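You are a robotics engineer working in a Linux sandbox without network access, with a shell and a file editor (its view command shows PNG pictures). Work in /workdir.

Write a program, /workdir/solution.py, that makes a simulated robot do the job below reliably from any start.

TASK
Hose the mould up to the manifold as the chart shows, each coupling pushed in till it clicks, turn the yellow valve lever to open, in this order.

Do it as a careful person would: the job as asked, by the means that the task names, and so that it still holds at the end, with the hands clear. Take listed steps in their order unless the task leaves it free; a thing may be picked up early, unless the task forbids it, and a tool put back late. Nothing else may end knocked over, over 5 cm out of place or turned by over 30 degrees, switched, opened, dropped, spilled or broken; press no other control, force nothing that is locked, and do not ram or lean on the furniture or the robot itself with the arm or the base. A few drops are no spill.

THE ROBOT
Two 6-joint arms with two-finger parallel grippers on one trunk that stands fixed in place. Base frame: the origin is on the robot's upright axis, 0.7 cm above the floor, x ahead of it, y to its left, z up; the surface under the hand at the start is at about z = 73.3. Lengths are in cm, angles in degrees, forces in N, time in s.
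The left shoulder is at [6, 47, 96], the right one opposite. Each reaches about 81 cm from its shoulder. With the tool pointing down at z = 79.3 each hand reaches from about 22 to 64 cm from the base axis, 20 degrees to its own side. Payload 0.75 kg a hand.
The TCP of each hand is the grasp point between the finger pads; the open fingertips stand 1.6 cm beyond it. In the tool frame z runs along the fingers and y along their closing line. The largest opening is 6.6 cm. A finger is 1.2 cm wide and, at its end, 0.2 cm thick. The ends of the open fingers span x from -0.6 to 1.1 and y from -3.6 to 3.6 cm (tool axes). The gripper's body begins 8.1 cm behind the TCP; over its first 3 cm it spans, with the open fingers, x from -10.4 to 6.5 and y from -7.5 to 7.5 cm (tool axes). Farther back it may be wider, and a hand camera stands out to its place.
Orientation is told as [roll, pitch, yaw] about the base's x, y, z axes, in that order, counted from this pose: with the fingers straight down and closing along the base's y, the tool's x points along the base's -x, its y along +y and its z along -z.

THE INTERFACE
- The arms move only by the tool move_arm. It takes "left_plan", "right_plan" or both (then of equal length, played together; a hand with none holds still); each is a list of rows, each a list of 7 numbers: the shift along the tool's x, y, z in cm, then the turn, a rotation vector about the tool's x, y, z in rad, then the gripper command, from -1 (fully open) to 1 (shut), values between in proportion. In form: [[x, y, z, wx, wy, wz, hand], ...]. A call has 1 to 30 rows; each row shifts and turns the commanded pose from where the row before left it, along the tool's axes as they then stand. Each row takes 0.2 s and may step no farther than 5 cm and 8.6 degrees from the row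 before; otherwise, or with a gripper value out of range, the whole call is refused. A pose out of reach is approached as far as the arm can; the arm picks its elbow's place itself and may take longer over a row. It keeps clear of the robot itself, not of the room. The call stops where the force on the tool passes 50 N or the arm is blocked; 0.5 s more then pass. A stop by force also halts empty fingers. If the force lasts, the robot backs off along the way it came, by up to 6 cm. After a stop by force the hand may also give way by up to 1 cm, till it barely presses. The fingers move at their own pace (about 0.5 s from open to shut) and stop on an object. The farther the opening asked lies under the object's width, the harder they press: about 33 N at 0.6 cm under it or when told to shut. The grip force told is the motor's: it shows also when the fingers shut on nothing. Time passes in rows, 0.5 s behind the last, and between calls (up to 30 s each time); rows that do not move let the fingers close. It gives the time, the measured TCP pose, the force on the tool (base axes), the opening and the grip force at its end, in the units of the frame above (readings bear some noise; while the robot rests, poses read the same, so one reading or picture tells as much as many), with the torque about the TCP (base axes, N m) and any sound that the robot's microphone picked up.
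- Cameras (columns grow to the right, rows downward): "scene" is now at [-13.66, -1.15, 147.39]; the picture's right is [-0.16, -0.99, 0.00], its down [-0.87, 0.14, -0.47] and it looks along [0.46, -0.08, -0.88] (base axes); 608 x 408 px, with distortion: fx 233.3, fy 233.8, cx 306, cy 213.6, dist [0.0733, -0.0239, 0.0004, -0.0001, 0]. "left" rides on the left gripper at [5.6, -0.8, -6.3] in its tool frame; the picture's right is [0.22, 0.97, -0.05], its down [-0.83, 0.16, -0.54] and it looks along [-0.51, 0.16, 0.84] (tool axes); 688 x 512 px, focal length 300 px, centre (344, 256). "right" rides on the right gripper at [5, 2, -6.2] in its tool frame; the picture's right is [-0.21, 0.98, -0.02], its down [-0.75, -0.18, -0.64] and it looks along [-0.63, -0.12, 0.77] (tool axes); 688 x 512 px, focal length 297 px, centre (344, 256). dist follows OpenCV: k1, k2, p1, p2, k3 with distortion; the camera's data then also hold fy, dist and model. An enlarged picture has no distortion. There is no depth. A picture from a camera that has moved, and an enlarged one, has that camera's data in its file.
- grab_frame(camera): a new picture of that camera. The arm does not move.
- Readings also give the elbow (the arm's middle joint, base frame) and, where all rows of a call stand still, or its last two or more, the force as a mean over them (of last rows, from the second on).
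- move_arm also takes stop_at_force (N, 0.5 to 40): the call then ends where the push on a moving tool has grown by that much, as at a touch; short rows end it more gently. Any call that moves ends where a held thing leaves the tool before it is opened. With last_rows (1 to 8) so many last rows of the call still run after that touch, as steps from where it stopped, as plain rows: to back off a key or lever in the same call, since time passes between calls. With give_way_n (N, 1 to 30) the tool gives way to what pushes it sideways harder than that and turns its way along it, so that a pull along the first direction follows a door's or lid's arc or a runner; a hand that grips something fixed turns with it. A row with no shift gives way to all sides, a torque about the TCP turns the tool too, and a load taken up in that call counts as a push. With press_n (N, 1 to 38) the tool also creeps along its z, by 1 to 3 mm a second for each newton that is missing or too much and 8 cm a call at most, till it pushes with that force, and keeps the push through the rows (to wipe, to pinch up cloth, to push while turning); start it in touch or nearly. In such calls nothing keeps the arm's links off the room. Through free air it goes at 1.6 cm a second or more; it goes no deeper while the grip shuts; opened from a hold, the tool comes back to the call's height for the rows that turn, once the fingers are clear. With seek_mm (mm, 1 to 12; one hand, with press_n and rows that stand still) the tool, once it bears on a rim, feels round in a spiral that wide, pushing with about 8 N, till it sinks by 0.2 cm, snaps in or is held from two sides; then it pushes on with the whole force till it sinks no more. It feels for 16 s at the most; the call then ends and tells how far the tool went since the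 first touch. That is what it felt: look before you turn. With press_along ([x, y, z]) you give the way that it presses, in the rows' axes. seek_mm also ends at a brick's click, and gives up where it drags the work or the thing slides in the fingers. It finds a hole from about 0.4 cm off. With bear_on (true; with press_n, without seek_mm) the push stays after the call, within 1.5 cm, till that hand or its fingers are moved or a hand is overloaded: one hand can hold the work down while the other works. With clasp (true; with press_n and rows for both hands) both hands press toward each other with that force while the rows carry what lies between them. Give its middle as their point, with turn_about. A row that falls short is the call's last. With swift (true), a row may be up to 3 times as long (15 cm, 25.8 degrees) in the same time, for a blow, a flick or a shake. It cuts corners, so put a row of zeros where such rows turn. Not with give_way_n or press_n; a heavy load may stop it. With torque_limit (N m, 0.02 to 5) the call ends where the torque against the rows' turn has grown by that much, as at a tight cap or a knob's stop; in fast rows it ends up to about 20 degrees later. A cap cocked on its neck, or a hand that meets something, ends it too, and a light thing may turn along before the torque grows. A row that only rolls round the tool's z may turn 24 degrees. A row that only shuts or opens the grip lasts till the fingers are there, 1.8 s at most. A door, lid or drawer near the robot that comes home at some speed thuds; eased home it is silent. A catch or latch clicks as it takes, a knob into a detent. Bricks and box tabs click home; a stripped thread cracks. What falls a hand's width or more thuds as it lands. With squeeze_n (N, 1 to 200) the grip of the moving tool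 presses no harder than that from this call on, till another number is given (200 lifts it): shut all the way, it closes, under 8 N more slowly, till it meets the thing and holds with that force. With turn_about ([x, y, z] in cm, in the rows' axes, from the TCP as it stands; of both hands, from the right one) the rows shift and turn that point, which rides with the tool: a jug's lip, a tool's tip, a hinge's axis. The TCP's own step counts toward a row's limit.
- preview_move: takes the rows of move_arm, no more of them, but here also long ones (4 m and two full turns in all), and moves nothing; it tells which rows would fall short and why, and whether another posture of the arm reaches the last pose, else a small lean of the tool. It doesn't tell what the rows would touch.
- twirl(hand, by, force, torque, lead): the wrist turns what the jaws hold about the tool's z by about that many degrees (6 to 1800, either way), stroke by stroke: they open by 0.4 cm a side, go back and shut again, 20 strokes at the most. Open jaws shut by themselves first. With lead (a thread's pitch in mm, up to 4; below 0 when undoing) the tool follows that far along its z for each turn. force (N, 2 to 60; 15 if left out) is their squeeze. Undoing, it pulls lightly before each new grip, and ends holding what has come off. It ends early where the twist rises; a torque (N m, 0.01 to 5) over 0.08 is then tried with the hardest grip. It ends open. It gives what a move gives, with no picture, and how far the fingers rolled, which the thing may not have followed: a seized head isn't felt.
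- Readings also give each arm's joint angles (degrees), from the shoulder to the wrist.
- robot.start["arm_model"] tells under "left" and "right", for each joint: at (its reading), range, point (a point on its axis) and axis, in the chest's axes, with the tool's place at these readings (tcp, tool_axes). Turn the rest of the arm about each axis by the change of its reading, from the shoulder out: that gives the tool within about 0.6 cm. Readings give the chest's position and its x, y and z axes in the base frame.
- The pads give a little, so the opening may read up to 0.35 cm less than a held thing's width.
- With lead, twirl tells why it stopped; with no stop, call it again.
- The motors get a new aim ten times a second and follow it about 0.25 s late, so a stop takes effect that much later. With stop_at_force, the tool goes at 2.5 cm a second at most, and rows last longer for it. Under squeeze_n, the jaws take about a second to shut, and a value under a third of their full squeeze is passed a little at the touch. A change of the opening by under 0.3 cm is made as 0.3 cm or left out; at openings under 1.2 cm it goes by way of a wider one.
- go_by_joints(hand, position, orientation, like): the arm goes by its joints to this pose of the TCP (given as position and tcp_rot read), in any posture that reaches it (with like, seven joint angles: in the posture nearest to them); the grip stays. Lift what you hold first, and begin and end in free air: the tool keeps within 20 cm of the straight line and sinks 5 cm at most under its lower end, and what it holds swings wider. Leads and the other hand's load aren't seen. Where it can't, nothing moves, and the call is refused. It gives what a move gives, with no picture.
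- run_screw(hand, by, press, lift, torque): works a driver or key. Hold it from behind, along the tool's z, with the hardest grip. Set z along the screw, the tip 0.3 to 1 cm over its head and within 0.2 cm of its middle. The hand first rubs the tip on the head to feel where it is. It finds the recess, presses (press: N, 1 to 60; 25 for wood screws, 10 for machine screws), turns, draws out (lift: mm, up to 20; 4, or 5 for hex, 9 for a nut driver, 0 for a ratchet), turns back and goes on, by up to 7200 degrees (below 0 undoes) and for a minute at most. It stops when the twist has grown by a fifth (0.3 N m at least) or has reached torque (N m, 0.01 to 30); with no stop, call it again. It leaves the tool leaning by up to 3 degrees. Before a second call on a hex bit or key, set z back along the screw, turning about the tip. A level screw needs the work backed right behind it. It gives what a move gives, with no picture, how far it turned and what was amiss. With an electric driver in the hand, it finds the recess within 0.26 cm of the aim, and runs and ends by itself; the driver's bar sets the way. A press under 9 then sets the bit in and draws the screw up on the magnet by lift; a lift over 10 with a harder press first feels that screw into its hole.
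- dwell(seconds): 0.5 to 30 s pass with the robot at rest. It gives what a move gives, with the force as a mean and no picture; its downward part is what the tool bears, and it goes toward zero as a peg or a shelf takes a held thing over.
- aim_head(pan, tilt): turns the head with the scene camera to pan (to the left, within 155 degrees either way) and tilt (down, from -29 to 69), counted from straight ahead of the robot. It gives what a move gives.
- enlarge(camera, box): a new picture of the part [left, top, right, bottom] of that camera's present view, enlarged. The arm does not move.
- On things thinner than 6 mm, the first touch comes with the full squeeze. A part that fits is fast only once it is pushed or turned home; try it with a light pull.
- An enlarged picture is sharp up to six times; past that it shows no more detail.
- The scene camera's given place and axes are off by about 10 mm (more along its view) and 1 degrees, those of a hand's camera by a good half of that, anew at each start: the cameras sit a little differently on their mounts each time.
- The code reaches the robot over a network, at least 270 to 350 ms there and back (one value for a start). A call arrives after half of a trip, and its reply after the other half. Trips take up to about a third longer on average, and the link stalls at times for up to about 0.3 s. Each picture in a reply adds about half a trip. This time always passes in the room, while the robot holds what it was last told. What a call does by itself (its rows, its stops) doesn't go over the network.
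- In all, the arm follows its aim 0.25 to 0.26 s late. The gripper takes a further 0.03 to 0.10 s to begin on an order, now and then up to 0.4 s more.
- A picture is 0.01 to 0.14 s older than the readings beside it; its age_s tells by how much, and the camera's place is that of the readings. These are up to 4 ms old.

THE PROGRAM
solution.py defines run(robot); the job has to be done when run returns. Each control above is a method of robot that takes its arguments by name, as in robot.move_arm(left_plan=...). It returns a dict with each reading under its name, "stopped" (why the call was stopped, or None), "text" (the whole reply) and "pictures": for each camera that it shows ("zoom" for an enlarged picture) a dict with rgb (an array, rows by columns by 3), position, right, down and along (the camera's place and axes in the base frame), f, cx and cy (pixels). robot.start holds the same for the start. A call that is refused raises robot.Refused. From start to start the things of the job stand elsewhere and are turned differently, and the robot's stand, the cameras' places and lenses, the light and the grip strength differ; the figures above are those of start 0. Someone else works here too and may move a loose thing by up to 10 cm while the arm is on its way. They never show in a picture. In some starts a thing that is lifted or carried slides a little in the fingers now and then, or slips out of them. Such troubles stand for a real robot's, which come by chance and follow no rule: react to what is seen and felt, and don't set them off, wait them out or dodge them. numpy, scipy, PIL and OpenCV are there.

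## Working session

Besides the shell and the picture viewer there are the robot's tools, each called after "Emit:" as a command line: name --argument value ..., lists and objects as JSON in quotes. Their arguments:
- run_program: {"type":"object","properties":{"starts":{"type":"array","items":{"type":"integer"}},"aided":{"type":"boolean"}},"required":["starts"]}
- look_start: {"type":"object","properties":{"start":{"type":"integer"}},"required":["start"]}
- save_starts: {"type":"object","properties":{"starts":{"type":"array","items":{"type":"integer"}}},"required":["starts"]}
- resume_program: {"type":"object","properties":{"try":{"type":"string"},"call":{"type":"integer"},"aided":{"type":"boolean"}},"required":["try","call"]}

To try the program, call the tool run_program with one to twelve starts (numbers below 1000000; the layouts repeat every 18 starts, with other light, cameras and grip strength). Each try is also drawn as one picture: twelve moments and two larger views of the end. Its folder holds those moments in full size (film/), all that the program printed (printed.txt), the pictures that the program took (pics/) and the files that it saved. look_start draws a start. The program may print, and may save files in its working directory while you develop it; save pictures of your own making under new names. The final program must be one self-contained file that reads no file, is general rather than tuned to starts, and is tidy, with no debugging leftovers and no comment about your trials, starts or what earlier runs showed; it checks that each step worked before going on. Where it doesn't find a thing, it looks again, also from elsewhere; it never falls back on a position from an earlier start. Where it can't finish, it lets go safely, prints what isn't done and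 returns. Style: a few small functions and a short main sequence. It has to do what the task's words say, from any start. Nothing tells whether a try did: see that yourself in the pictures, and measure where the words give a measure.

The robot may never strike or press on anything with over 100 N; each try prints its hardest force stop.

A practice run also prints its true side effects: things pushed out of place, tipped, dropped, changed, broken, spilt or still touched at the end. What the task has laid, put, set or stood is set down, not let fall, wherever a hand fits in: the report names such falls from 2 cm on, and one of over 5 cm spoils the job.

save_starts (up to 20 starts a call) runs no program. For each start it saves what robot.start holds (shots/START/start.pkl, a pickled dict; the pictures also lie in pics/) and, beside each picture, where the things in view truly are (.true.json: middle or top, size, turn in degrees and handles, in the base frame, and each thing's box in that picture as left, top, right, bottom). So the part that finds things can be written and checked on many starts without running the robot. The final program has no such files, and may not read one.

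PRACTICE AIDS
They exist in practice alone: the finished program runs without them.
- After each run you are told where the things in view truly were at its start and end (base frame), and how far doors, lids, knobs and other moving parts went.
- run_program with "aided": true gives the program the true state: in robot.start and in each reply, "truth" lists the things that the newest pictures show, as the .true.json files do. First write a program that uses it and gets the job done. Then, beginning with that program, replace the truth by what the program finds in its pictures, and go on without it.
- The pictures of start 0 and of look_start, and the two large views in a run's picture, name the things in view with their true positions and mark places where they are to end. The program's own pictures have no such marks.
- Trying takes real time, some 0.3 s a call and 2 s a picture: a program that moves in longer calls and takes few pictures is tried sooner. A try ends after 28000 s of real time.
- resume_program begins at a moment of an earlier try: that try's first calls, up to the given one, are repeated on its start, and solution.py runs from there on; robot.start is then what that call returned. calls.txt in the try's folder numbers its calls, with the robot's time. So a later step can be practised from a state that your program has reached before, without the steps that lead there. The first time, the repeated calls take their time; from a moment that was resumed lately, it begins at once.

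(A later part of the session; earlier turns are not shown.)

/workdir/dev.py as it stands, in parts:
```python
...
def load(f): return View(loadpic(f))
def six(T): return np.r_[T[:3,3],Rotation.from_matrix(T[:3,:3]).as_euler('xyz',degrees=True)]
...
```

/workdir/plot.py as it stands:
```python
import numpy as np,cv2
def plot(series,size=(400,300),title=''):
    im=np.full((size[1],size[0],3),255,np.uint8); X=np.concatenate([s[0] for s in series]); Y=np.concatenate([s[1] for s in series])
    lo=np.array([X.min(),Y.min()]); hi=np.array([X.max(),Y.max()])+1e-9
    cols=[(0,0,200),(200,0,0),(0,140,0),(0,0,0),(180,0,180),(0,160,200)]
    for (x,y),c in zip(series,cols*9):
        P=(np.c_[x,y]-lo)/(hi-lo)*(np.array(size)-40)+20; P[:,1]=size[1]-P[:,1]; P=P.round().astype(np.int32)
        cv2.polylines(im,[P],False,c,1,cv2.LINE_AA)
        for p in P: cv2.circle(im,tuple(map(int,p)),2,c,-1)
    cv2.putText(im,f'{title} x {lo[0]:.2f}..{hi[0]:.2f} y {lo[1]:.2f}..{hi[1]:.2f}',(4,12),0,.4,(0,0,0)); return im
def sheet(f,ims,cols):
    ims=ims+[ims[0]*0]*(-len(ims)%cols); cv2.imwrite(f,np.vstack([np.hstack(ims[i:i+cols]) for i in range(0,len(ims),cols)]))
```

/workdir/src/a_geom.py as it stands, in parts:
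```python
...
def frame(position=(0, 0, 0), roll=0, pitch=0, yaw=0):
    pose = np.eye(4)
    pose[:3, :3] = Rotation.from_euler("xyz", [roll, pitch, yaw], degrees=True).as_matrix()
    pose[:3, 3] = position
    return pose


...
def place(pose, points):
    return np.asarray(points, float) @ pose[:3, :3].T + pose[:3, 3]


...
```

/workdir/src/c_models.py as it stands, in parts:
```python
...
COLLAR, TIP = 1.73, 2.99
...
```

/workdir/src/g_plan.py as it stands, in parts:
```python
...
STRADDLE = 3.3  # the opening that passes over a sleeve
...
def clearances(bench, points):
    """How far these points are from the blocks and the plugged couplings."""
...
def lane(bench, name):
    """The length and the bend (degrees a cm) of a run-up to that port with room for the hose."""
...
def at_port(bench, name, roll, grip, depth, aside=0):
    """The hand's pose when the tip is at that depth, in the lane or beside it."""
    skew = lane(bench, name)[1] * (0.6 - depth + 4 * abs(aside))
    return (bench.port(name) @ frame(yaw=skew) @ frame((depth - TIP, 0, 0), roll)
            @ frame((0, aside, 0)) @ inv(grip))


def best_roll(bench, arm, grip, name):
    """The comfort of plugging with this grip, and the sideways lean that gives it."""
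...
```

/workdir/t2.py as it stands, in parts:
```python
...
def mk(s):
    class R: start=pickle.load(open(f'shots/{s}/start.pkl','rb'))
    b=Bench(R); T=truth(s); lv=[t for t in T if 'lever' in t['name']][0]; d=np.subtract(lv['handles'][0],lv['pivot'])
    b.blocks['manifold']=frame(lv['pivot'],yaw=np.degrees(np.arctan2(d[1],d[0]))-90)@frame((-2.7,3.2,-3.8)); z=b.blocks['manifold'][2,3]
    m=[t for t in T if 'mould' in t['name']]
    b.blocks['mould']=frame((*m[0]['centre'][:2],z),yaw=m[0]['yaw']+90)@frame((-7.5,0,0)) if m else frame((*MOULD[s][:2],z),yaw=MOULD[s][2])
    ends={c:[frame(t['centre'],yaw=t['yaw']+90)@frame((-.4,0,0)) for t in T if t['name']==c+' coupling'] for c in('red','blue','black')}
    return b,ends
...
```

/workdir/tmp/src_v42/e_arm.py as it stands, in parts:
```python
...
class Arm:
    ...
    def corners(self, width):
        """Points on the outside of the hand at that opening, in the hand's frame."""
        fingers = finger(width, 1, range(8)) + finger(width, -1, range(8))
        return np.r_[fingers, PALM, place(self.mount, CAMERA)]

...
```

```bash
cd /workdir && ls -lt --time-style=full-iso m*.py t2[0-9].py t3[0-9].py | head -30; for f in m5.py m6.py m7.py m8.py; do echo "== $f"; cat $f; done; ls -d runs/04* | tr '\n' ' '
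```

```text
-rw-r--r-- 1 agent agent  921 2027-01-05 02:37:46.424922423 +0000 t34.py
-rw-r--r-- 1 agent agent  379 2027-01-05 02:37:01.954510433 +0000 t33.py
-rw-r--r-- 1 agent agent  743 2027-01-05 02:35:46.768889496 +0000 t32.py
-rw-r--r-- 1 agent agent  269 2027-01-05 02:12:13.172682814 +0000 m1.py
-rw-r--r-- 1 agent agent  178 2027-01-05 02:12:11.928857701 +0000 t31.py
-rw-r--r-- 1 agent agent  836 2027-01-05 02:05:59.968053727 +0000 m8.py
-rw-r--r-- 1 agent agent  385 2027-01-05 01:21:27.576729295 +0000 t30.py
-rw-r--r-- 1 agent agent  654 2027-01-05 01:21:02.652794628 +0000 t29.py
-rw-r--r-- 1 agent agent  945 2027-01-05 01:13:20.884708767 +0000 t28.py
-rw-r--r-- 1 agent agent  674 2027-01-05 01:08:17.744695981 +0000 t27.py
-rw-r--r-- 1 agent agent 1203 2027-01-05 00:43:00.521063932 +0000 m7.py
-rw-r--r-- 1 agent agent  414 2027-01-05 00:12:05.004553725 +0000 t26.py
-rw-r--r-- 1 agent agent 1009 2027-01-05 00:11:29.154426182 +0000 t25.py
-rw-r--r-- 1 agent agent  932 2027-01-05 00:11:00.339335942 +0000 t24.py
-rw-r--r-- 1 agent agent 1747 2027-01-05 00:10:41.164550189 +0000 t22.py
-rw-r--r-- 1 agent agent 1073 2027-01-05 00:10:06.066431573 +0000 t23.py
-rw-r--r-- 1 agent agent  889 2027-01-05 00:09:39.898519306 +0000 t21.py
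-rw-r--r-- 1 agent agent 1748 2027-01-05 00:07:06.952406600 +0000 m6.py
-rw-r--r-- 1 agent agent 1197 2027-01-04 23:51:49.458630698 +0000 m5.py
-rw-r--r-- 1 agent agent  688 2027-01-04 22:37:31.718372686 +0000 t20.py
-rw-r--r-- 1 agent agent 1332 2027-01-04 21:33:29.390353425 +0000 m4.py
-rw-r--r-- 1 agent agent 1130 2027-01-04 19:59:32.025128721 +0000 m3.py
-rw-r--r-- 1 agent agent  269 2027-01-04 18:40:11.605629809 +0000 m2.py
-rw-r--r-- 1 agent agent  832 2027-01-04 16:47:33.796509398 +0000 mont.py
== m5.py

def run(robot):
    bench=restored(robot); L,R=bench.arms; M=bench.blocks['mould']; Q=M[:3,:3]; a=R; S=np.array([-1,1,-1])
    at=lambda y,z: M@frame((1.2,y,z),yaw=-90)@frame(pitch=-20)@frame(-FINGERTIP)
    print(a.spare(at(12,0)))
    a.jaws=0; a.move(at(17,16),at(17,1)); a.lead=np.zeros(6); a.ease(at(14,.5),learn=1); a.ease(at(11.5,.5))
    def show(t): print(t,a.reply['time'],place(inv(M)@a.pose(),FINGERTIP),(-Q.T@a['wrist_force']).round(1),(a.reply['stopped'] or '')[:90],{k:v for k,v in a.reply.items() if 'press' in k or 'bear' in k})
    show('touch')
    def pn(n,F,**k):
        way=a.pose()[:3,:3].T@Q@(0,-1,0)*S
        a.reply=robot.move_arm(right_plan=[[0,0,0,0,0,0,1]]*n,press_n=F,press_along=way.tolist(),**k); show(f'press {k}')
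    for i in range(3): pn(20,24)
    print([l for l in a.reply['text'].split('\n') if not l.startswith(('left_','right_','chest','head'))])
    a.reply=robot.dwell(seconds=1); show('dwell')
    for i in range(2): pn(20,24,bear_on=True)
    a.reply=robot.dwell(seconds=1); show('dwell')
    a.reply=robot.move_arm(right_plan=[[*(a.pose()[:3,:3].T@Q@(0,1.5,0)*S),0,0,0,1]]*10+[[*(a.pose()[:3,:3].T@(0,0,2)*S),0,0,0,1]]*6); show('off'); a.go_home()
== m6.py


def run(robot):
    bench=restored(robot); L,R=bench.arms; M=bench.blocks['mould']; Q=M[:3,:3]
    def inplane(a,tip): return frame(tip,0,-85 if a is L else -26,heading(pointing(tip,tip-a.shoulder)))@frame(yaw=-90*(a is L))@frame(-FINGERTIP)
    PL,PR=inplane(L,place(M,(5.8,11.7,3.5))),inplane(R,place(M,(0,10.2,1)))
    def got(a): return -Q.T@a['wrist_force']
    def show(a): return f"{place(inv(M)@a.pose(),FINGERTIP).round(1)} {got(a).round().astype(int)} {round(norm(got(a)))} {(a.reply['stopped'] or '')[28:50]}"
    L.grip(6); L.swing(raised(PL@frame((0,0,6)),14))
    L.lead=np.zeros(6); L.move(PL@frame((0,0,6))); L.ease(PL@frame((0,0,3)),learn=1); L.ease(PL); L.grip(0); print(show(L),L['opening'])
    R.jaws=0; R.lead=np.zeros(6); back=lambda d: frame(-d*Q[:,0])@PR
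    R.move(raised(back(5),14),back(5)); R.ease(back(2),learn=1); R.ease(back(0)); print(show(R))
    start=place(R.pose(),FINGERTIP); F={L:np.zeros(3),R:np.zeros(3)}; want={L:np.array([13,5,44]),R:np.array([41,8,7])}
    for i in range(22):
        for a in (L,R):
            tip=place(a.pose(),FINGERTIP); e=want[a]-got(a)
            if a is R and i<4: e=e*(1,0,0)
            F[a]+=(.6 if norm(e)>10 else .3)*e*min(1,24/norm(e))
            try: a.press(inplane(a,tip),tip,Q@F[a],step=.4)
            except Stopped: F[a]*=.5
        if i>2: print(show(L),'|',show(R),round(F[R][0]))
        if L['opening']<1 or norm(tip-start)>5: break
    for a in (L,R):
        with suppress(Stopped): a.move(a.pose(),step=.6)
    L.grip(6)
    for a in (L,R):
        with suppress(Stopped): p=a.pose()@frame((0,0,5)); a.move(p,raised(p,14),step=1.5)
        a.go_home()
    p=find_block(bench.look(M[:3,3],45),'mould',M,3,1); print('seen',p is not None and six(inv(M)@p))
== m7.py


def run(robot):
    bench=restored(robot); L,R=bench.arms; a=R; grip=GRIPS[16]; a.jaws=1.7
    lag=lambda: np.degrees(a.joints(a.aim)+a.offsets-a.angles())
    for name,roll,start,yaw in (('3',18,-3,0),('1',30,-1.4,0),('3',0,-3,60)):
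        port=raised(bench.port(name),8)@frame(yaw=yaw); at=lambda d: port@frame((d-TIP,0,0),roll)@inv(grip)
        tip=lambda: place(inv(port)@a.pose()@grip,(TIP,0,0))
        a.move(raised(at(start),5),at(start)); d=a.joints(at(.5))-a.joints(at(-.5)); print(name,'rates',np.degrees(d))
        for k,step in ((0,.6),(1,.6),(1,1.2)):
            a.lead=np.zeros(6); out=[]
            for i,depth in enumerate((-.6,-.6,-.6,0,-.6,.1,-.6,.9,-.6,0)):
                s=at(start)@twist(a.lead)
                a.move(a.pose_at(a.joints(s)-k*np.sign(d)*np.radians((.5,2.2,1.2,1.5,1.2,1.5))),step=1.2,rest=0); back=lag(); tb=tip()
                a.move(*[s][:k],at(depth)@twist(a.lead),step=step)
                if i<2: a.lead-=untwist(inv(at(depth))@a.pose())*(1,.7)[i]
                else: out.append('%g:%d,%d'%(depth,*np.round(100*tip()[1:])))
            print(' ',k,step,*out,'band',(lag()-back).round(1),tb.round(1))
    a.move(raised(a.pose(),10)); a.go_home()
== m8.py


def push_home(bench, arm, name, grip):
    port = bench.port(name)
    start, entered = inv(port) @ arm.pose(), tip_in(bench, arm, name, grip)[0]
    for i in range(24):
        force, roll = PLAN(i)
        advance = tip_in(bench, arm, name, grip)[0] - entered
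        with suppress(Stopped):
            arm.press(port @ frame((advance, 0, 0), roll) @ start, port[:3, 3], force * port[:3, 0])
        note('push', force, roll, inv(port) @ arm.pose() @ grip @ frame((TIP, 0, 0)), arm['wrist_force'], arm['opening'])  #DEV
        if "snap" in arm.sounds or arm.reply["stopped"] or norm(arm["wrist_force"]) > 45:
            break
    print(arm.sounds, i)
    raise KeyError

def PLAN(i): return min(8 + 4 * i, 72), 1.5 * (i > 5) * (-1) ** i

def run(robot):
    bench = restored(robot)
    with suppress(KeyError): hose_up(bench, 1)
runs/040_start17 runs/040_start35 runs/041_start35 runs/042_start17 runs/043_start17 runs/044_start17 runs/045_start35 runs/045_start8 runs/046_start35 runs/047_start35 runs/048_start35 runs/049_start35 
```

```bash
cd /workdir && python su.py 51.48 51.53 51.54 51.55 51.39
```

```text
051_start48 @50 shift black l t28 | @70 3 r1.0 t16 F20 | @103 shift black l t28 | @125 2 r1.0 t16 F20 | @158 RET l1.0 t16 F24 | @192 FLO r0.9 t22 runs7/3 F28 | @238 TUG blue l t22 op0.64 | @252 TUG blue l t22 op0.67 | @266 TUG blue l t22 op0.0 | @280 TUG blue l t22 op0.67 STOP FAIL the left arm was stopped | @293 TUG blue l t22 op0.35 | @307 shift blue r t-2 dn3 [-0.2 -0.1 0.5] | @333 1 r0.4 t10 op3.28 FAIL coupling was not gripped | @350 1 r0.4 t10 op3.28 FAIL coupling was not gripped | @367 TUG red r t22 op0.64 | @382 4 r1.0 t16 F20 | @415 TUG blue r t-2 op0.61 | @433 1 r0.4 t4 F24 | @473 lever [88, 0]
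051_start53 @50 shift black l t22 | @70 3 r0.4 t10 F28 | @105 shift black l t28 op3.34 FAIL coupling was not gripped | @122 shift black l t28 dn3 [-0. -0.1 0.3] | @147 2 r0.7 t28 F36 | @184 TUG red l t28 op0.65 | @198 RET l1.0 t16 F20 | @231 FLO r0.5 t16 F24 | @267 1 r1.0 t16 F72 STOP FAIL did not click in port 1 | @315 ? F72 FAIL did not click in port 1 | @348 ? F32 FAIL did not click in port 1 | @371 ? F20 | @391 4 r1.0 t16 F24 | @427 lever [87, 0]
051_start54 @53 3 r0.2 t28 FAIL is not where it was seen | @78 3 r0.5 t10 F24 | @112 2 r1.0 t16 F36 | @150 TUG red r t16 op0.65 | @164 shift red r t28 | @184 RET l1.0 t16 F24 | @221 shift blue r t10 | @242 FLO l1.0 t16 F24 | @276 1 r1.0 t16 F20 | @309 TUG red r t22 op0.62 | @323 TUG red r t28 op0.62 | @337 TUG red l t22 op0.31 | @354 4 r0.7 t22 STOP STOP FAIL he right arm was stopped | @379 TUG red l t22 op0.28 | @393 TUG red l t16 op0.62 | @410 4 r0.5 t22 STOP FAIL he right arm was stopped | @432 4 r0.6 t22 STOP FAIL he right arm was stopped | @454 TUG red l t22 op0.59 | @468 4 r0.3 t28 STOP FAIL he right arm was stopped | @490 4 r0.5 t28 F24 | @532 lever [89, 0]
051_start55 @50 shift black l t28 | @72 3 r1.0 t16 F24 | @106 shift black l t28 | @126 2 r1.0 t16 F24 | @160 RET l1.0 t16 F24 | @195 shift blue r t22 | @216 FLO l0.3 t4 runs8/2 F44 STOP FAIL d not click in port FLOW | @273 FLO l0.6 t28 runs9/3 F20 | @322 1 r1.0 t16 F24 | @356 TUG red r t22 op0.65 | @370 4 r1.0 t16 F24 | @406 lever [91, 74, 0]
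051_start39 @50 shift black l t4 | @70 3 r1.0 t16 F24 | @104 2 r0.4 t28 FAIL is not where it was seen | @130 2 r0.4 t28 F24 | @164 RET l1.0 t16 F24 | @198 shift blue r t22 | @218 FLO l1.0 t16 F24 | @252 TUG blue l t16 op0.62 | @266 1 r1.0 t16 F24 | @300 4 r0.4 t28 F24 | @336 lever [88, 0]
```

```bash
cd /workdir && ls -d runs/*_start{6,10,11,15,8} ; cat dev.py | head -40; cat t25.py t26.py t31.py t32.py; python - <<'E'
import json,glob
t=json.load(open(glob.glob('shots/11/pics/*scene*.true.json')[0])); t=t if isinstance(t,list) else t.get('things',t)
for x in t:
    if 'mould' in x['name'] or 'red' in x['name']: print(x)
E
```

```text
runs/005_start6
runs/005_start8
runs/016_start11
runs/016_start6
runs/017_start11
runs/018_start11
runs/019_start6
runs/020_start11
runs/022_start11
runs/023_start11
runs/024_start11
runs/025_start11
runs/026_start11
runs/027_start11
runs/033_start11
runs/034_start10
runs/034_start11
runs/035_start11
runs/036_start11
runs/037_start11
runs/038_start11
runs/039_start11
runs/045_start8
import glob,json,pickle,sys,os
for f in sorted(glob.glob('/workdir/src/[a-y]_*.py')): exec(compile(open(f).read(),f,'exec'))
from mont import mont
np.set_printoptions(precision=2,suppress=True,linewidth=200)
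def loadpic(f):
    d=json.load(open(f[:-4]+'.json')); d['rgb']=cv2.imread(f)[...,::-1]; return d
def load(f): return View(loadpic(f))
def six(T): return np.r_[T[:3,3],Rotation.from_matrix(T[:3,:3]).as_euler('xyz',degrees=True)]
def draw(v,items,s=1,crop=None):
    im=np.clip(v.rgb[...,::-1],0,255).astype(np.uint8); im=cv2.resize(im,None,fx=s,fy=s,interpolation=cv2.INTER_CUBIC); allp=[]
    for T,o,h in items:
        if callable(o): o=o(place(inv(T),v.pose[:3,3]))
        P=(v.project(place(T,o.points))+.5)*s-.5; allp.append(P)
        if h is None or len(h)!=len(P): h=np.ones(len(P),bool)
        for p,k in zip(P,h):
            if abs(p).max()<1e4: cv2.circle(im,tuple(int(x) for x in np.round(p*8)),8,(0,255,0) if k else (255,0,255),-1,cv2.LINE_AA,3)
    if crop:
        c=np.concatenate(allp).mean(0); im=cv2.getRectSubPix(im,crop,tuple(float(x) for x in np.clip(c.round(),0,np.array(im.shape[1::-1])-1)))
    return im
def logpics(run):
    L=[l for l in pickle.load(open(run+'/log.pkl','rb')) if l[1]=='pic']
    F=[f for f in sorted(glob.glob(run+'/pics/*.png')) if '/000_' not in f]
    assert len(L)==len(F)
    return [(f,l[0],l[3]) for f,l in zip(F,L)]
def read(l,h): return frame(l[h+'_position'],*l[h+'_tcp_rot'])
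def note(*a):
    if VERB: print(*[six(x) if getattr(x,'shape',0)==(4,4) else x for x in a])
VERB=False
def truths(c): return []
def runpath(n): return glob.glob(f'/workdir/runs/{int(str(n).split(".")[0]):03d}_'+('start'+str(n).split('.')[1] if '.' in str(n) else '*'))[0]
def bench_of(run,n=0):
    fs=sorted(glob.glob(run+'/state*.pkl'),key=lambda f:int(f.split('state')[-1][:-4])); f=([x for x in fs if int(x.split('state')[-1][:-4])<=n] or fs[:1])[-1]
    B,A,P,_=pickle.load(open(f,'rb'))
    class R: start=pickle.load(open('/workdir/shots/0/start.pkl','rb'))
    b=Bench(R); vars(b).update(B)
    for a,d in zip(b.arms,A): vars(a).update(d)
    return b
def views(run):
    """{call number: (camera, file, log entry)}"""
    L=[l for l in pickle.load(open(run+'/log.pkl','rb')) if l[1]=='pic']
from dev import *
for run in sorted(glob.glob('runs/031_*14')+glob.glob('runs/031_*16')+glob.glob('runs/021_*12')):
    N=pickle.load(open(run+'/notes.pkl','rb')); S=[i for i,n in enumerate(N) if n[1]=='SNAP']; L={l[3]['n']:l[3] for l in pickle.load(open(run+'/log.pkl','rb'))}
    for a,c in zip(S,S[1:]+[len(N)]):
        R=[n for n in N[a:c] if n[1]=='run']; pl=[n for n in N[a:c] if n[1]=='PLAN']; si=[n for n in N[a:c] if n[1]=='sight']
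        if not R or not pl: continue
        b=bench_of(run,N[a][0]); name,side=pl[0][3],pl[0][4]; arm=b.arms[side=='right']; b.blocks[PORTS[name][0]]=si[0][3]; port=b.port(name)
        off=round(wrap(heading(pointing((0,0,0),port[:3,3]-arm.shoulder))-heading(port)))
        if abs(off)<52: continue
        o=[]
        for n in range(si[0][0],R[min(2,len(R)-1)][0]+1):
            arm.reply=L[n]; t=tip_in(b,arm,name,si[0][2]).round(1)
            if not o or norm(t-o[-1])>0: o.append(t)
        print(name[:3],off,round(norm((port[:3,3]-arm.shoulder)[:2])),*o)
from t2 import *
for s in range(18):
    b,E=mk(s); out=[]; t=time.time()
    for n in('3','2','RETURN','FLOW','1','4'):
        try:
            W=plugging_ways(b,n); w=max(W,key=itemgetter(0)); out.append(f'{n[0]}:{w.arm.side[0]}{w.comfort:.1f},t{six(w.grip)[4]:.0f},r{best_roll(b,w.arm,w.grip,n)[1]}')
        except Failed: out.append(n[0]+':-')
        b.plugged.add(n)
    print(s,*out)
print(time.time()-t)
from t2 import *
for s in range(18):
    b,E=mk(s); b.chart={'red':['RETURN','4'],'blue':['FLOW','1'],'black':['2','3']}; print(s,[round(span(b,c),1) for c in b.chart],end='; ')
from dev import *
for run in sorted(glob.glob('runs/050_*')):
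    V=views(run); n=[k for k in V if V[k][0]=='scene' and k<20]; v=load(V[n[-1]][1]); out=[]
    places = BENCH_MIDDLE + grid((28, 0.7), (45, 0.7), (0, 1))
    for name in ('manifold','mould'):
        g=coarse_pose(v, SHAPES[name], places, range(-115, 116, 5), grain=0.6); shape=SHAPES[name]
        pl = g[:3, 3] + grid((1, 0.4), (1, 0.4), (1, 1)) @ v.pose[:3, :3].T
        pose = coarse_pose(v, shape, pl, heading(g) + np.arange(-9, 10, 3))
        pose, hits = fit(v, pose, shape.outline, 0.6, (3, 3, 3, 1, 1, 6)); out.append((round(hits.mean(),2),{str(c):round(float(hits[shape.outline.colours==c].mean()),2) for c in set(shape.outline.colours)}))
    print(run[-2:],n,*out)
{'name': 'red hose', 'centre': [29.0, 0.3, 73.8], 'corners': [[38.4, 5.4, 74.2], [24.7, 7.1, 73.7], [26.6, -8.1, 73.7], [36.9, -9.7, 74.2]], 'top_z': 74.2, 'box': [245, 199, 319, 251]}
{'name': 'red coupling', 'centre': [40.1, 3.8, 74.2], 'size': [1.8, 1.8, 5.2], 'yaw': -132.0, 'tilt': 90, 'foot_top_z': [73.3, 75.2], 'box': [260, 188, 274, 201]}
{'name': 'red coupling', 'centre': [39.3, -9.5, 74.2], 'size': [1.8, 1.8, 5.2], 'yaw': -86.0, 'tilt': 90, 'foot_top_z': [73.3, 75.1], 'box': [310, 187, 318, 202]}
{'name': 'steel mould', 'centre': [59.5, -13.5, 78.6], 'size': [26.0, 15.0, 10.6], 'yaw': -47.0, 'tilt': 0, 'foot_top_z': [73.3, 83.9], 'box': [277, 109, 363, 177]}ls: cannot access 'runs/*_start15': No such file or directory
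```

View /workdir/runs/051_start47/film.png

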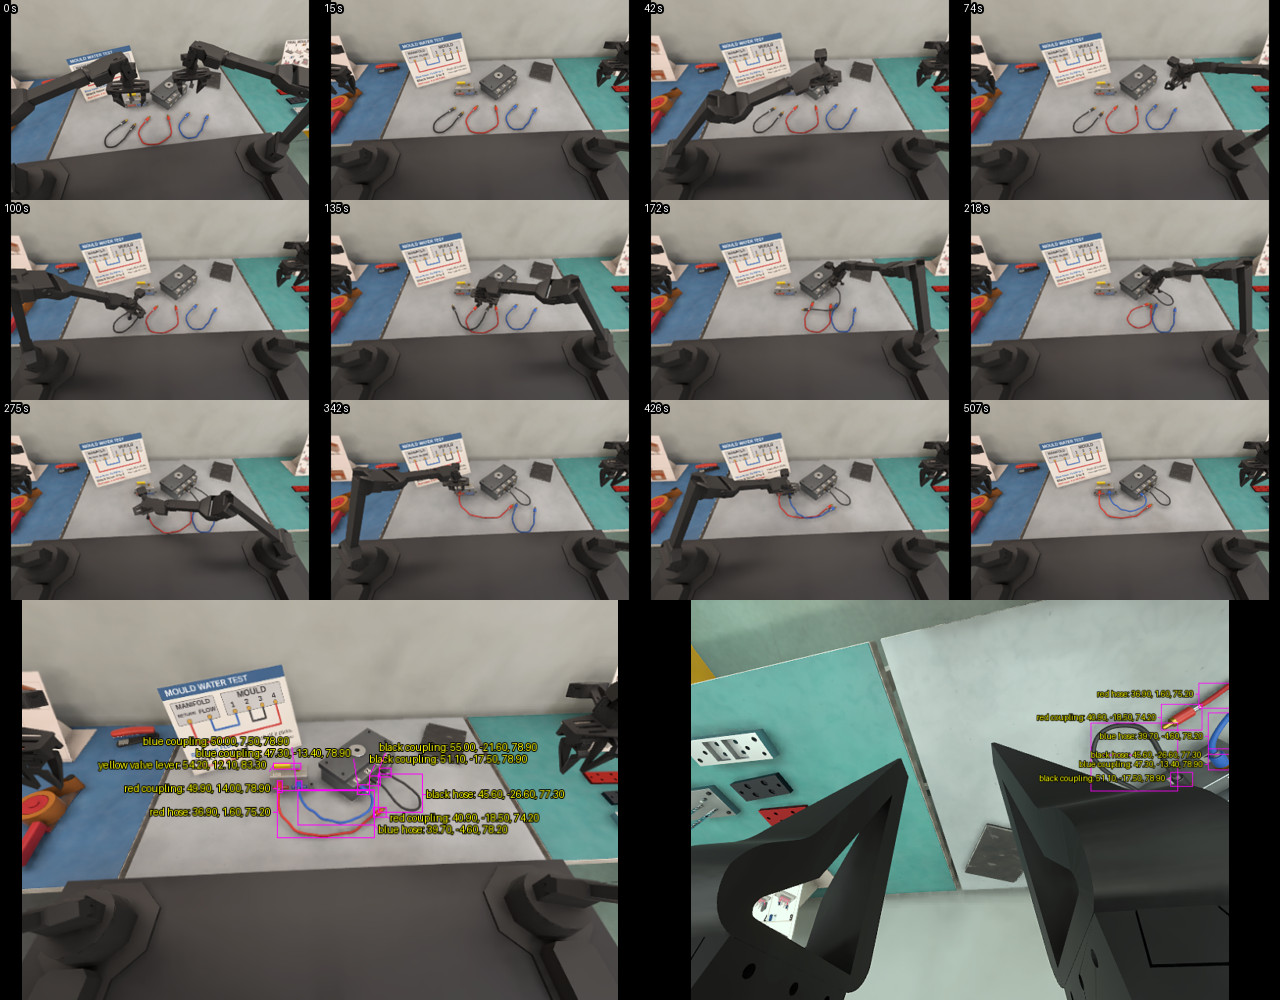

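```bash
cd /workdir && for r in runs/0{17,18,19,20,22,23,24,25,26,27,33,35,36,37,38,39}_start{11,6}; do [ -d $r ] && { echo "== $r $(wc -l < $r/printed.txt)"; tail -n 4 $r/printed.txt | cut -c1-220; }; done; python t31.py
```

```text
== runs/017_start11 10
38 [ -1.13  10.36  -1.81   0.59 -49.38   0.06] [-43.28   1.11   2.8 ]
stopped in row 3 (right hand): the force on the tool passed its limit at 50 N (the readings are from after the stop); the commanded pose is now the measured one
45 [ -1.17  10.26  -1.88   0.19 -49.28   0.26] [-0.58  0.4   1.2 ]
[]
== runs/018_start11 15
stopped in row 4 (right hand): the force on the tool passed its limit at 50 N (the reading
76 [ -0.78  10.31  -1.01  -0.2  -23.88   0.23] [ 2.11  0.22 -1.8 ]
[([59.5, -13.5, 78.6], -47.0)]
seen [ 0.04 -0.05 -0.    0.02 -0.03  0.15] 0.9527027027027027
== runs/019_start6 7
15 42.63 [7.1, 14.5, -3.9] 1.67 [array([47.4, 11.9, 79.6,  3. ]), array([  33.1,  -31.7,   80.1, -105. ])] 42.42
20 42.98 [11.2, 21.2, -4.8] 1.67 [array([47.4, 11.9, 79.6,  3. ]), array([  33. ,  -32. ,   80.1, -105. ])] 42.73
25 43.23 [11.5, 24.8, -5.2] 1.67 [array([47.4, 11.9, 79.6,  3. ]), array([  32.9,  -32.2,   80.1, -105. ])] 42.95
30 43.53 [13.2, 29.2, -2.5] 1.67 [array([47.4, 11.9, 79.6,  3. ]), array([  32.8,  -32.5,   80.2, -105. ])] 43.27
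== runs/020_start11 15
left 24 [15.05 13.91  2.36] [-1.2   7.38  6.  ]
right 57 [-0.17 12.39 -0.31] [-8.65 -3.3   2.  ]
left 40 [15.04 13.87  2.3 ] [-15.39  25.17  -8.9 ]
seen [ 0.16  0.06 -0.    0.02 -0.03 -0.8 ] 0.9695945945945946
== runs/022_start11 14
right 28 [-0.75 10.97 -1.8 ] [-35.73  -0.02   1.4 ]
None stopped in row 4 (right hand): the force on the tool passed its limit at 50 N (the readings are from after the stop); the commanded pose is now the measured one
seen [-0.28 -0.12 -0.    0.01  0.01  2.21] 0.12162162162162163
seen [ 0.04 -0.05 -0.    0.02 -0.03  0.11] 0.9493243243243243
== runs/023_start11 18
    ~~~~~~~~~^^^^^^^^^^^^^^^^^^^^^^^^^^^^^^^^^^^
  File "solution.py", line 615, in move
    raise Stopped(f"the {self.side} arm was stopped")
<run_path>.Stopped: the left arm was stopped
== runs/024_start11 11
17 [42. -0. 23.] [-0.19  9.64 -1.14] -16.6 [29.49  0.49  8.6 ] 31 [38.5, 86.7, 37.5]
17 [49. -1. 25.] [-0.19  9.63 -1.14] -16.6 [46.24  0.91  9.2 ] 47 [38.5, 86.7, 37.5]
stopped in row 3 (right hand): the arm was blocked (hand on something outside); the commanded pose is now the measured one
seen [ 0.1  -0.16 -0.14 -0.09 -0.12  0.1 ]
== runs/025_start11 14
28 67 [ 2.7  11.62  2.27] -25.8 [10.  0. -0.] 10 [-4.46 -3.09 -6.99]
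29 73 [ 2.75 11.83  1.87] -27.2 [16.  1. 11.] 20 [-5.06 -3.9  -6.26]
stopped in row 3 (right hand): the arm was blocked (hand on something outside); the commanded pose is now the measured one
seen [ 0.11 -0.17 -0.15 -0.1  -0.11  0.09]
== runs/026_start11 0
== runs/027_start11 2
91.1 [-0.37  9.68 -0.22] -12.2 [-0.  1. -2.] [-0.03  0.03  0.05] [39.3, 82.0, 45.7] stopped in row 5 (right hand): the force on the tool passed its limit at 50 N (the readings are from after the stop); the commanded pose
seen [ 0.13 -0.21 -0.19 -0.13 -0.09  0.08]
== runs/033_start11 11
193.3 [-0.14 11.67  0.12] [45.92  7.62  2.  ]
224.2 [-0.14 11.68  0.12] [44.93  7.58  1.2 ]
255.0 [-0.14 11.68  0.12] [46.02  6.85  1.5 ]
seen [ 0.14 -0.2  -0.19 -0.13 -0.09  0.03]
== runs/035_start11 11
press {'bear_on': True} 107.6 [ 1.02 12.94 -0.96] [ 0.9  0.7 -1. ] stopped in row 16 (right hand): the arm was blocked (hand on something outside); the comma {}
press {'bear_on': True} 111.5 [ 0.92 12.89 -1.28] [-2.5 -0.2 -0.7] stopped in row 16 (right hand): the arm was blocked (hand on something outside); the comma {}
dwell 113.3 [ 0.92 12.87 -1.28] [-6.  -1.  -0.3]  {}
off 117.3 [ 0.95 27.18  9.63] [-0.3  0.4  6.5]  {}
== runs/036_start11 18
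    ~~~~~~^^^^^^^^^^^^^^^^^^^^^^^^^^^^
  File "solution.py", line 617, in move
    raise Stopped(f"the {self.side} arm was stopped")
<run_path>.Stopped: the right arm was stopped
== runs/037_start11 29
108 l [ 5.45 12.64  2.83] [12. 16. -1.] 20 2.29 
34 r [-0.02 11.75  0.37] [39.  8. -2.] 40 0.0 
98 l [12.15 13.64  1.67] [1. 0. 2.] 2 0.0 : the held thing left the tool; 
42 r [-0.09 11.73  0.3 ] [7. 0. 0.] 7 0.0 
== runs/038_start11 15
[ 6.3 11.8  2.8] [14 16 40] 45  [15 60 56] | [ 0.8 12.8  1.5] [-4  0  0] 4 ): the force on the to [13  6 13]
[ 6.3 11.8  2.9] [-1 -1 -2] 3  [13 59 56] | [ 3.3 15.9  4.8] [0 1 6] 6  [24  9 16]
[ 6.3 11.8  2.9] [ 0 -6  0] 6  [17 62 66] | [ 4.  20.1  7.2] [6 0 4] 7  [35 12 18]
seen [ 0.25 -0.02 -0.18 -0.13 -0.11 -0.77]
== runs/039_start11 24
    ~~~~~~~~~^^
  File "solution.py", line 617, in move
    raise Stopped(f"the {self.side} arm was stopped")
<run_path>.Stopped: the left arm was stopped
0 [np.float64(39.6), np.float64(16.9), np.float64(5.6)]; 1 [np.float64(35.5), np.float64(12.3), np.float64(5.6)]; 2 [np.float64(35.1), np.float64(12.5), np.float64(5.6)]; 3 [np.float64(37.8), np.float64(14.9), np.float64(5.6)]; 4 [np.float64(37.6), np.float64(15.0), np.float64(5.6)]; 5 [np.float64(38.0), np.float64(15.7), np.float64(5.6)]; 6 [np.float64(48.1), np.float64(26.1), np.float64(5.6)]; 7 [np.float64(39.5), np.float64(17.3), np.float64(5.6)]; 8 [np.float64(22.8), np.float64(15.3), np.float64(5.6)]; 9 [np.float64(37.3), np.float64(14.4), np.float64(5.6)]; 10 [np.float64(44.1), np.float64(22.0), np.float64(5.6)]; 11 [np.float64(44.8), np.float64(22.8), np.float64(5.6)]; 12 [np.float64(32.5), np.float64(11.1), np.float64(5.6)]; 13 [np.float64(39.9), np.float64(18.0), np.float64(5.6)]; 14 [np.float64(32.9), np.float64(10.6), np.float64(5.6)]; 15 [np.float64(48.2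), np.float64(26.1), np.float64(5.6)]; 16 [np.float64(31.4), np.float64(10.5), np.float64(5.6)]; 17 [np.float64(26.8), np.float64(12.9), np.float64(5.6)]; 
```

```bash
cd /workdir && cut -c1-150 runs/038_start11/printed.txt; cut -c1-150 runs/039_start11/printed.txt | head -14; cut -c1-100 runs/037_start11/printed.txt
```

```text
[ 5.9 11.8  2.9] [ 0 -4 -3] 5  2.29
[-0.2 10.1  0.6] [17  0 -2] 17 
[ 5.9 11.8  2.8] [ 3 -8  1] 9  [ 3  4 11] | [-0.2 10.1  0.6] [17 -1 -5] 18  [10  0  0]
[ 6.  11.7  2.8] [ 6 -9  9] 14  [ 6 10 21] | [-0.  11.7  0.7] [22  1 -1] 22  [19  5  7]
[ 6.  11.7  2.8] [ 6 -8 18] 20  [ 8 17 31] | [-0.  11.7  0.7] [34  9  5] 35  [27 10 14]
[ 6.  11.7  2.8] [ 7 -7 23] 25  [10 25 39] | [ 0.  11.7  0.7] [46 10  9] 48  [29 11 18]
[ 6.  11.8  2.7] [11  3 32] 34  [12 34 46] | [ 0.  11.7  0.7] [39 12  8] 41  [25 11 20]
[ 6.1 11.8  2.8] [11 -5 31] 33  [13 39 49] | [ 0.1 11.8  0.8] [38 10 11] 41  [25 11 23]
[ 6.1 11.8  2.7] [11  1 35] 36  [14 47 53] | [ 0.1 11.8  0.8] [45 12 13] 48  [25 12 24]
[ 6.1 11.8  2.7] [13  6 36] 39  [14 53 55] | [ 0.1 11.8  0.8] [36 11 10] 39  [21 11 24]
[ 6.3 11.8  2.7] [11  3 36] 38  [14 56 55] | [ 0.3 12.1  1. ] [31 10 14] 36  [22 11 25]
[ 6.3 11.8  2.8] [14 16 40] 45  [15 60 56] | [ 0.8 12.8  1.5] [-4  0  0] 4 ): the force on the to [13  6 13]
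[ 6.3 11.8  2.9] [-1 -1 -2] 3  [13 59 56] | [ 3.3 15.9  4.8] [0 1 6] 6  [24  9 16]
[ 6.3 11.8  2.9] [ 0 -6  0] 6  [17 62 66] | [ 4.  20.1  7.2] [6 0 4] 7  [35 12 18]
seen [ 0.25 -0.02 -0.18 -0.13 -0.11 -0.77]
[ 5.9 11.7  2.9] [ 0 -5 -2] 6  2.29
[-0.2 10.1  0.7] [16 -1 -2] 17 
[ 6.  11.7  2.7] [12 -5 35] 37  | [-0.1  9.8  0.7] [41  0 -5] 41  34
[ 6.  11.7  2.7] [11 -4 37] 39  | [ 0.2 11.8  0.9] [39  1  4] 40  34
[ 6.3 11.7  2.7] [ 10 -16  37] 41  | [ 0.3 12.2  1. ] [ 0 -1 -2] 2 ): the force on the to 17
[ 6.3 11.7  2.9] [ 1  0 -2] 2  | [ 3.2 14.4  4. ] [-1 -1  5] 5  31
[ 6.3 11.8  2.9] [ 0 -1  0] 1  | [ 4.1 16.9  6.3] [20  3  2] 20  45
Traceback (most recent call last):
  File "solution.py", line 1414, in run
    try: _run(SPY)
[-51.86  65.72  71.07   0.   -34.79  90.  ] [41.4  44.71 84.73  0.   24.56 -0.  ]
[51.9, 26.9, 0.0, 101.7, 0.1, -25.3, -90.1]
at l [ 4.34 11.65  3.14] [  0. -12.  -5.] 13 5.99 
shut l [ 4.42 11.64  3.02] [ -1. -12.  -6.] 13 2.84 
at r [-0.24 10.55  0.23] [15.  1. -2.] 15 0.0 
28 l [ 4.41 11.64  2.99] [ 2. -4. -4.] 6 2.84 
28 r [-0.07 11.66  0.33] [29.  3.  2.] 29 0.0 
36 l [ 4.44 11.63  2.98] [ 3. -2. -4.] 5 2.84 
31 r [-0.05 11.69  0.35] [39.  8.  4.] 40 0.0 
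44 l [ 4.45 11.63  2.98] [ 3. -5. -7.] 9 2.84 
32 r [-0.03 11.7   0.36] [41.  8.  3.] 42 0.0 
52 l [ 4.46 11.64  2.97] [ 5.  2. -4.] 6 2.84 
33 r [-0.02 11.71  0.36] [42.  7.  1.] 43 0.0 
60 l [ 4.46 11.64  2.97] [ 7. 10. -1.] 12 2.83 
29 r [-0.01 11.73  0.37] [48.  8.  3.] 49 0.0 
68 l [ 4.46 11.65  2.97] [ 9. 10. -2.] 14 2.83 
34 r [-0.01 11.73  0.36] [36.  8.  1.] 37 0.0 
76 l [ 4.47 11.66  2.98] [11. 19.  1.] 22 2.83 
33 r [ 0.   11.74  0.37] [44.  9.  3.] 45 0.0 
84 l [ 4.57 11.71  2.96] [ 9. 17. -0.] 19 2.84 
34 r [-0.01 11.73  0.37] [42.  9.  4.] 44 0.0 
92 l [ 5.03 12.07  2.78] [ 9.  3. -2.] 10 2.39 
34 r [-0.   11.72  0.37] [42.  8.  4.] 43 0.0 
100 l [ 5.18 12.31  2.77] [13. 20. -1.] 24 2.36 
31 r [-0.01 11.75  0.38] [48.  9.  2.] 49 0.0 
108 l [ 5.45 12.64  2.83] [12. 16. -1.] 20 2.29 
34 r [-0.02 11.75  0.37] [39.  8. -2.] 40 0.0 
98 l [12.15 13.64  1.67] [1. 0. 2.] 2 0.0 : the held thing left the tool; 
42 r [-0.09 11.73  0.3 ] [7. 0. 0.] 7 0.0 
```

```bash
cd /workdir && cat t29.py t30.py; cat > t35.py <<'E'
from t2 import *
G={t: frame((-0.4,0,-0.85),pitch=t) for t in range(22,66,6)}
for s in map(int,sys.argv[1:]):
    b,E=mk(s); a=b.arms[0]; print(s,a.links,six(b.blocks['mould']),six(b.blocks['manifold']))
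    for n in '4321':
        out=[]
        for t,g in G.items():
            c,r=best_roll(b,a,g,n); P=[at_port(b,n,r,g,d) for d in(-lane(b,n)[0],TIP-COLLAR)]
            out.append(f't{t}:{c:.1f},r{r},sp{min(map(a.spare,P)):.0f},rm{min(clearances(b,place(p,a.corners(STRADDLE))).min() for p in P):.1f}')
        print(n,lane(b,n),*out); b.plugged.add(n)
E
python t35.py 8 17
```

```text
from t2 import *
for s in map(int,sys.argv[1:]):
    b,E=mk(s)
    for order in (['3','2','RETURN','FLOW','1','4'],['1','FLOW','2','3','RETURN','4'])[:1+(s in(8,17))]:
        b.plugged=set(); out=[]
        for n in order:
            try:
                w=max(plugging_ways(b,n),key=itemgetter(0)); r=best_roll(b,w.arm,w.grip,n)[1]
                off=wrap(heading(b.port(n))-heading(pointing((0,0,0),b.port(n)[:3,3]-w.arm.shoulder)))
                out.append(f'{n[:3]}:{w.arm.side[0]}{w.comfort:.2f} t{six(w.grip)[4]:.0f} r{r} o{off:.0f}')
            except Failed: out.append(n+':-')
            b.plugged.add(n)
        print(s,' | '.join(out))
from t2 import *
b,E=mk(8); a=b.arms[1]; print(a.links, b.robot.start['arm_model']['right']['range'])
for t in (4,10,16):
  for r in (30,36,39,42,45,48,54):
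    p=at_port(b,'1',r,GRIPS[t],-1.4); q=at_port(b,'1',r,GRIPS[t],1.26)
    print(t,r,np.degrees(a.joints(p)).round(),np.degrees(a.joints(q)).round()[1:3],round(a.spare(p),1),clearances(b,place(q,a.corners(3.3))).min().round(2))
8 [30.58 29.99 19.97] [ 55.5   -6.86  78.8    0.     0.   -55.  ] [49.96 11.58 78.8   0.    0.    6.34]
4 (3, 0) t22:-0.0,r0,sp-1,rm1.1 t28:-0.1,r6,sp-2,rm1.1 t34:-0.0,r0,sp-1,rm1.0 t40:0.2,r0,sp5,rm1.0 t46:0.2,r18,sp7,rm1.0 t52:-0.4,r0,sp-11,rm1.0 t58:-0.8,r6,sp-21,rm1.0 t64:-1.1,r36,sp-42,rm1.0
3 (3, 0) t22:-0.0,r0,sp-1,rm1.1 t28:-0.1,r6,sp-2,rm1.1 t34:-0.0,r12,sp-1,rm1.0 t40:0.2,r6,sp4,rm1.0 t46:0.2,r-6,sp6,rm0.7 t52:0.0,r-6,sp1,rm0.5 t58:-0.7,r12,sp-21,rm0.6 t64:-1.0,r36,sp-39,rm-0.1
2 (3, 0) t22:-0.0,r0,sp-1,rm1.1 t28:-0.1,r6,sp-2,rm1.1 t34:-0.1,r24,sp-3,rm0.3 t40:0.1,r18,sp3,rm0.6 t46:0.1,r6,sp3,rm0.5 t52:-0.3,r12,sp-9,rm0.4 t58:-0.7,r18,sp-21,rm0.0 t64:-0.9,r36,sp-37,rm-0.1
1 (1.4, 0) t22:-0.0,r0,sp-1,rm1.0 t28:-0.1,r-6,sp-2,rm0.4 t34:-0.1,r-30,sp-5,rm0.3 t40:-0.3,r-36,sp-7,rm0.0 t46:-0.3,r36,sp2,rm0.0 t52:-0.3,r-36,sp-9,rm0.0 t58:-0.3,r-36,sp-8,rm0.0 t64:-0.8,r36,sp-31,rm-0.1
17 [30.58 30.   19.97] [ 54.68  -9.58  79.9    0.     0.   -28.  ] [47.67  7.88 79.9   0.    0.   -6.34]
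4 (3, 0) t22:-0.0,r-18,sp-1,rm1.1 t28:-0.0,r-6,sp-1,rm1.1 t34:-0.1,r-6,sp-2,rm1.0 t40:-0.1,r-6,sp-3,rm1.0 t46:-0.1,r-36,sp-5,rm1.0 t52:-0.1,r-30,sp-5,rm1.0 t58:-0.2,r-24,sp-5,rm1.0 t64:-0.3,r36,sp-11,rm1.0
3 (3, 0) t22:-0.0,r-18,sp-1,rm1.1 t28:-0.0,r-6,sp-1,rm1.1 t34:-0.1,r-6,sp-2,rm1.0 t40:0.0,r-36,sp1,rm0.5 t46:0.0,r-24,sp1,rm1.0 t52:0.1,r-18,sp2,rm1.0 t58:-0.0,r-6,sp-0,rm1.0 t64:-0.2,r12,sp-5,rm0.8
2 (3, 0) t22:-0.0,r18,sp-1,rm1.1 t28:-0.0,r6,sp-1,rm1.1 t34:-0.1,r-6,sp-2,rm0.2 t40:-0.1,r0,sp-3,rm0.3 t46:-0.0,r6,sp-0,rm0.4 t52:0.0,r12,sp1,rm0.5 t58:0.0,r18,sp1,rm0.4 t64:-0.9,r-36,sp-35,rm0.0
1 (1.4, 4) t22:-0.0,r18,sp-1,rm0.5 t28:-0.0,r6,sp-1,rm0.3 t34:-0.3,r-36,sp5,rm0.0 t40:-0.3,r-36,sp2,rm0.0 t46:-0.3,r30,sp-2,rm0.0 t52:-0.3,r30,sp2,rm0.0 t58:-0.3,r30,sp1,rm0.0 t64:-0.9,r-36,sp-36,rm0.0
```

```bash
cd /workdir && cat ns.py pv.py cl.py sv.py; python ns.py 51.54 354 379 | cut -c1-260; python ns.py 51.54 410 432 STOP route PLAN | cut -c1-300; python ns.py 51.54 432 532 STOP route PLAN laid | cut -c1-300
```

```text
# nt.py run [from to] : notes
from dev import *
run=runpath(sys.argv[1])
a,b=(int(sys.argv[2]),int(sys.argv[3])) if len(sys.argv)>3 else (0,1e9)
keys=sys.argv[4].split(',') if len(sys.argv)>4 else None
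for n in pickle.load(open(run+'/notes.pkl','rb')):
    if a<=n[0]<=b and (keys is None or n[1] in keys): print(' '.join(' '.join(str(six(x) if getattr(x,'shape',0)==(4,4) else round(x,2) if isinstance(x,float) else x).split()) for x in n)[:220])
# pv.py run cols scale n n n ... : pictures by call number (hand views turned upright)
from dev import *
from plot import sheet
run=runpath(sys.argv[1]); V=views(run); s=float(sys.argv[3]); ims=[]
for n in map(int,sys.argv[4:]):
    n=max(k for k in V if k<=n); im=cv2.imread(V[n][1])
    if V[n][0]!='scene': im=im[::-1,::-1]
    im=cv2.resize((255*(im/255)**.8).astype(np.uint8),(int(688*s),int(688*s*im.shape[0]/im.shape[1])),interpolation=cv2.INTER_AREA if s<1 else cv2.INTER_CUBIC)
    cv2.putText(im,f'{n} {V[n][0]}',(3,14),0,.5,(0,255,255),1); ims.append(im)
h=max(i.shape[0] for i in ims); sheet('tmp/m.png',[np.pad(i,((0,h-i.shape[0]),(0,0),(0,0))) for i in ims],int(sys.argv[2]))
# cl.py run from to side : calls
from dev import *
run=runpath(sys.argv[1]); h={'l':'left','r':'right'}[sys.argv[4]]
for l in pickle.load(open(run+'/log.pkl','rb')):
    r=l[3]
    if int(sys.argv[2])<=r['n']<=int(sys.argv[3]) and l[1]=='call' and 'time' in r: print(r['n'],l[0][:4],len(l[2].get(h+'_plan',[])),r[h+'_position'],r[h+'_tcp_rot'],r[h+'_wrist_force'],r[h+'_opening'],[round(x) for x in r[h+'_joint angles']],(r['stopped'] or '')[:60])
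# sv.py cols scale run:n ... : in-hand pictures with the noted fits
from dev import *
from plot import sheet
ims=[]; s=float(sys.argv[2])
for a in sys.argv[3:]:
    k,n=a.split(':'); n=int(n); run=runpath(k); v,b,arm,r=view_at(run,n); N=pickle.load(open(run+'/notes.pkl','rb'))
    plan=[x for x in N if x[0]<n and x[1] in('PLAN','SHIFT')][-1]; col,name=plan[2:4]; items=[]
    for x in N:
        if x[0]==n and x[1]=='sight': items=[(arm.pose()@x[2],partial(coupling_outline,col)),(x[3],SHAPES[PORTS[name][0]].outline)]
        if (x[0]==n and x[1]=='pick') or (x[0]==n+2 and x[1]=='down' and not items): items=[(x[2],partial(coupling_outline,col))]
    out=[]
    for T,o in items:
        if callable(o): o=o(place(inv(T),v.pose[:3,3]))
        rows,nn,px=find_edges(v,T,o,2); h=np.zeros(len(o.points),bool); h[rows]=abs(np.sum((v.project(place(T,o.points[rows]))-px)*nn,1))<1.2; out.append((T,o,h))
    v.rgb=255*(v.rgb.clip(0)/255)**.7
    im=draw(v,out)[::-1,::-1]; im=cv2.resize(im,(int(688*s),int(512*s)),interpolation=cv2.INTER_AREA); cv2.putText(im,a+''.join(f' {h.mean():.2f}' for _,_,h in out),(3,14),0,.5,(0,255,255),1); ims.append(im)
sheet('tmp/m.png',ims,int(sys.argv[1]))
354 SNAP
355 block manifold [ 0.12 -0.01 -0.12 -0. 0. -0.15] 0.38
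355 in RETURN 0.55 [ 1.32 -0.01 -0.01 -0. 0.12 -2.08]
355 in FLOW 0.53 [ 1.33 -0. -0.01 0. 0.08 0.26]
356 block mould [ 0.13 -0.05 -0.21 0.04 -0.03 -0.27] 0.63
356 in 1 0.56 [ 1.23 0.01 0. 0. -0.1 -2.03]
356 in 2 0.55 [ 1.39 -0.04 -0. 0. 0.06 0.51]
356 in 3 0.53 [ 1.15 0.08 -0. 0. -0.03 -1.28]
356 in 4 0.0 [ 1.46 -0. 0. -0. -0.01 0. ]
357 hose blue 64
357 hose black 64
357 hose red 99
358 ends red [45.97 -7.91 74.11 -0.09 -1.67 -6.07] ([46.1, -8.4, 74.4], 175.0, 96) ([49.6, 11.8, 78.9], 183.0, 89)
358 PLAN red 4 right 0.72 [-0.4 0. -0.85 0. 22. 0. ] (False, np.True_, np.False_, np.float64(22.804817474530836))
360 refit 0.89
360 pick [45.81 -7.91 74.33 -0.07 -4.07 -6.31]
362 refit 0.91
362 pick [45.71 -7.88 74.45 -0.07 -4.5 -6.33]
364 refit 0.91
366 down [45.69 -7.92 74.47 -0.07 -4.84 -6.37] [-0.13 0.15 0.22 0. -0. 0. ] [-8.8, -10.1, 6.6]
367 opening 1.64
367 route [45.61 -7.8 88.16] [ 55.96 -11.48 88.16] [ 54.31 -27.15 88.16] 29.86
368 STOP ['stopped in row 19 (right hand): the arm was blocked; the commanded pose is now the measured one']
369 route [ 49.31 -14.17 88.16] [50.65 -8.04 88.16] [45.99 -7.91 88.16] 20.13
372 laid [ 0.38 0.06 0.88 -0.01 -0.35 0.01] [1.4, 2.9, 4.3]
372 FAILED the right arm was stopped
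375 STOP ['stopped in row 6 (right hand): the force on the tool passed its limit at 50 N (the readings are from after the stop); the commanded pose is now the measured one']
379 SNAP
424 STOP ['stopped in row 25 (right hand): the arm was blocked; the commanded pose is now the measured one']
446 STOP ['stopped in row 25 (right hand): the arm was blocked; the commanded pose is now the measured one']
482 STOP ['stopped in row 28 (right hand): the arm was blocked; the commanded pose is now the measured one']
```

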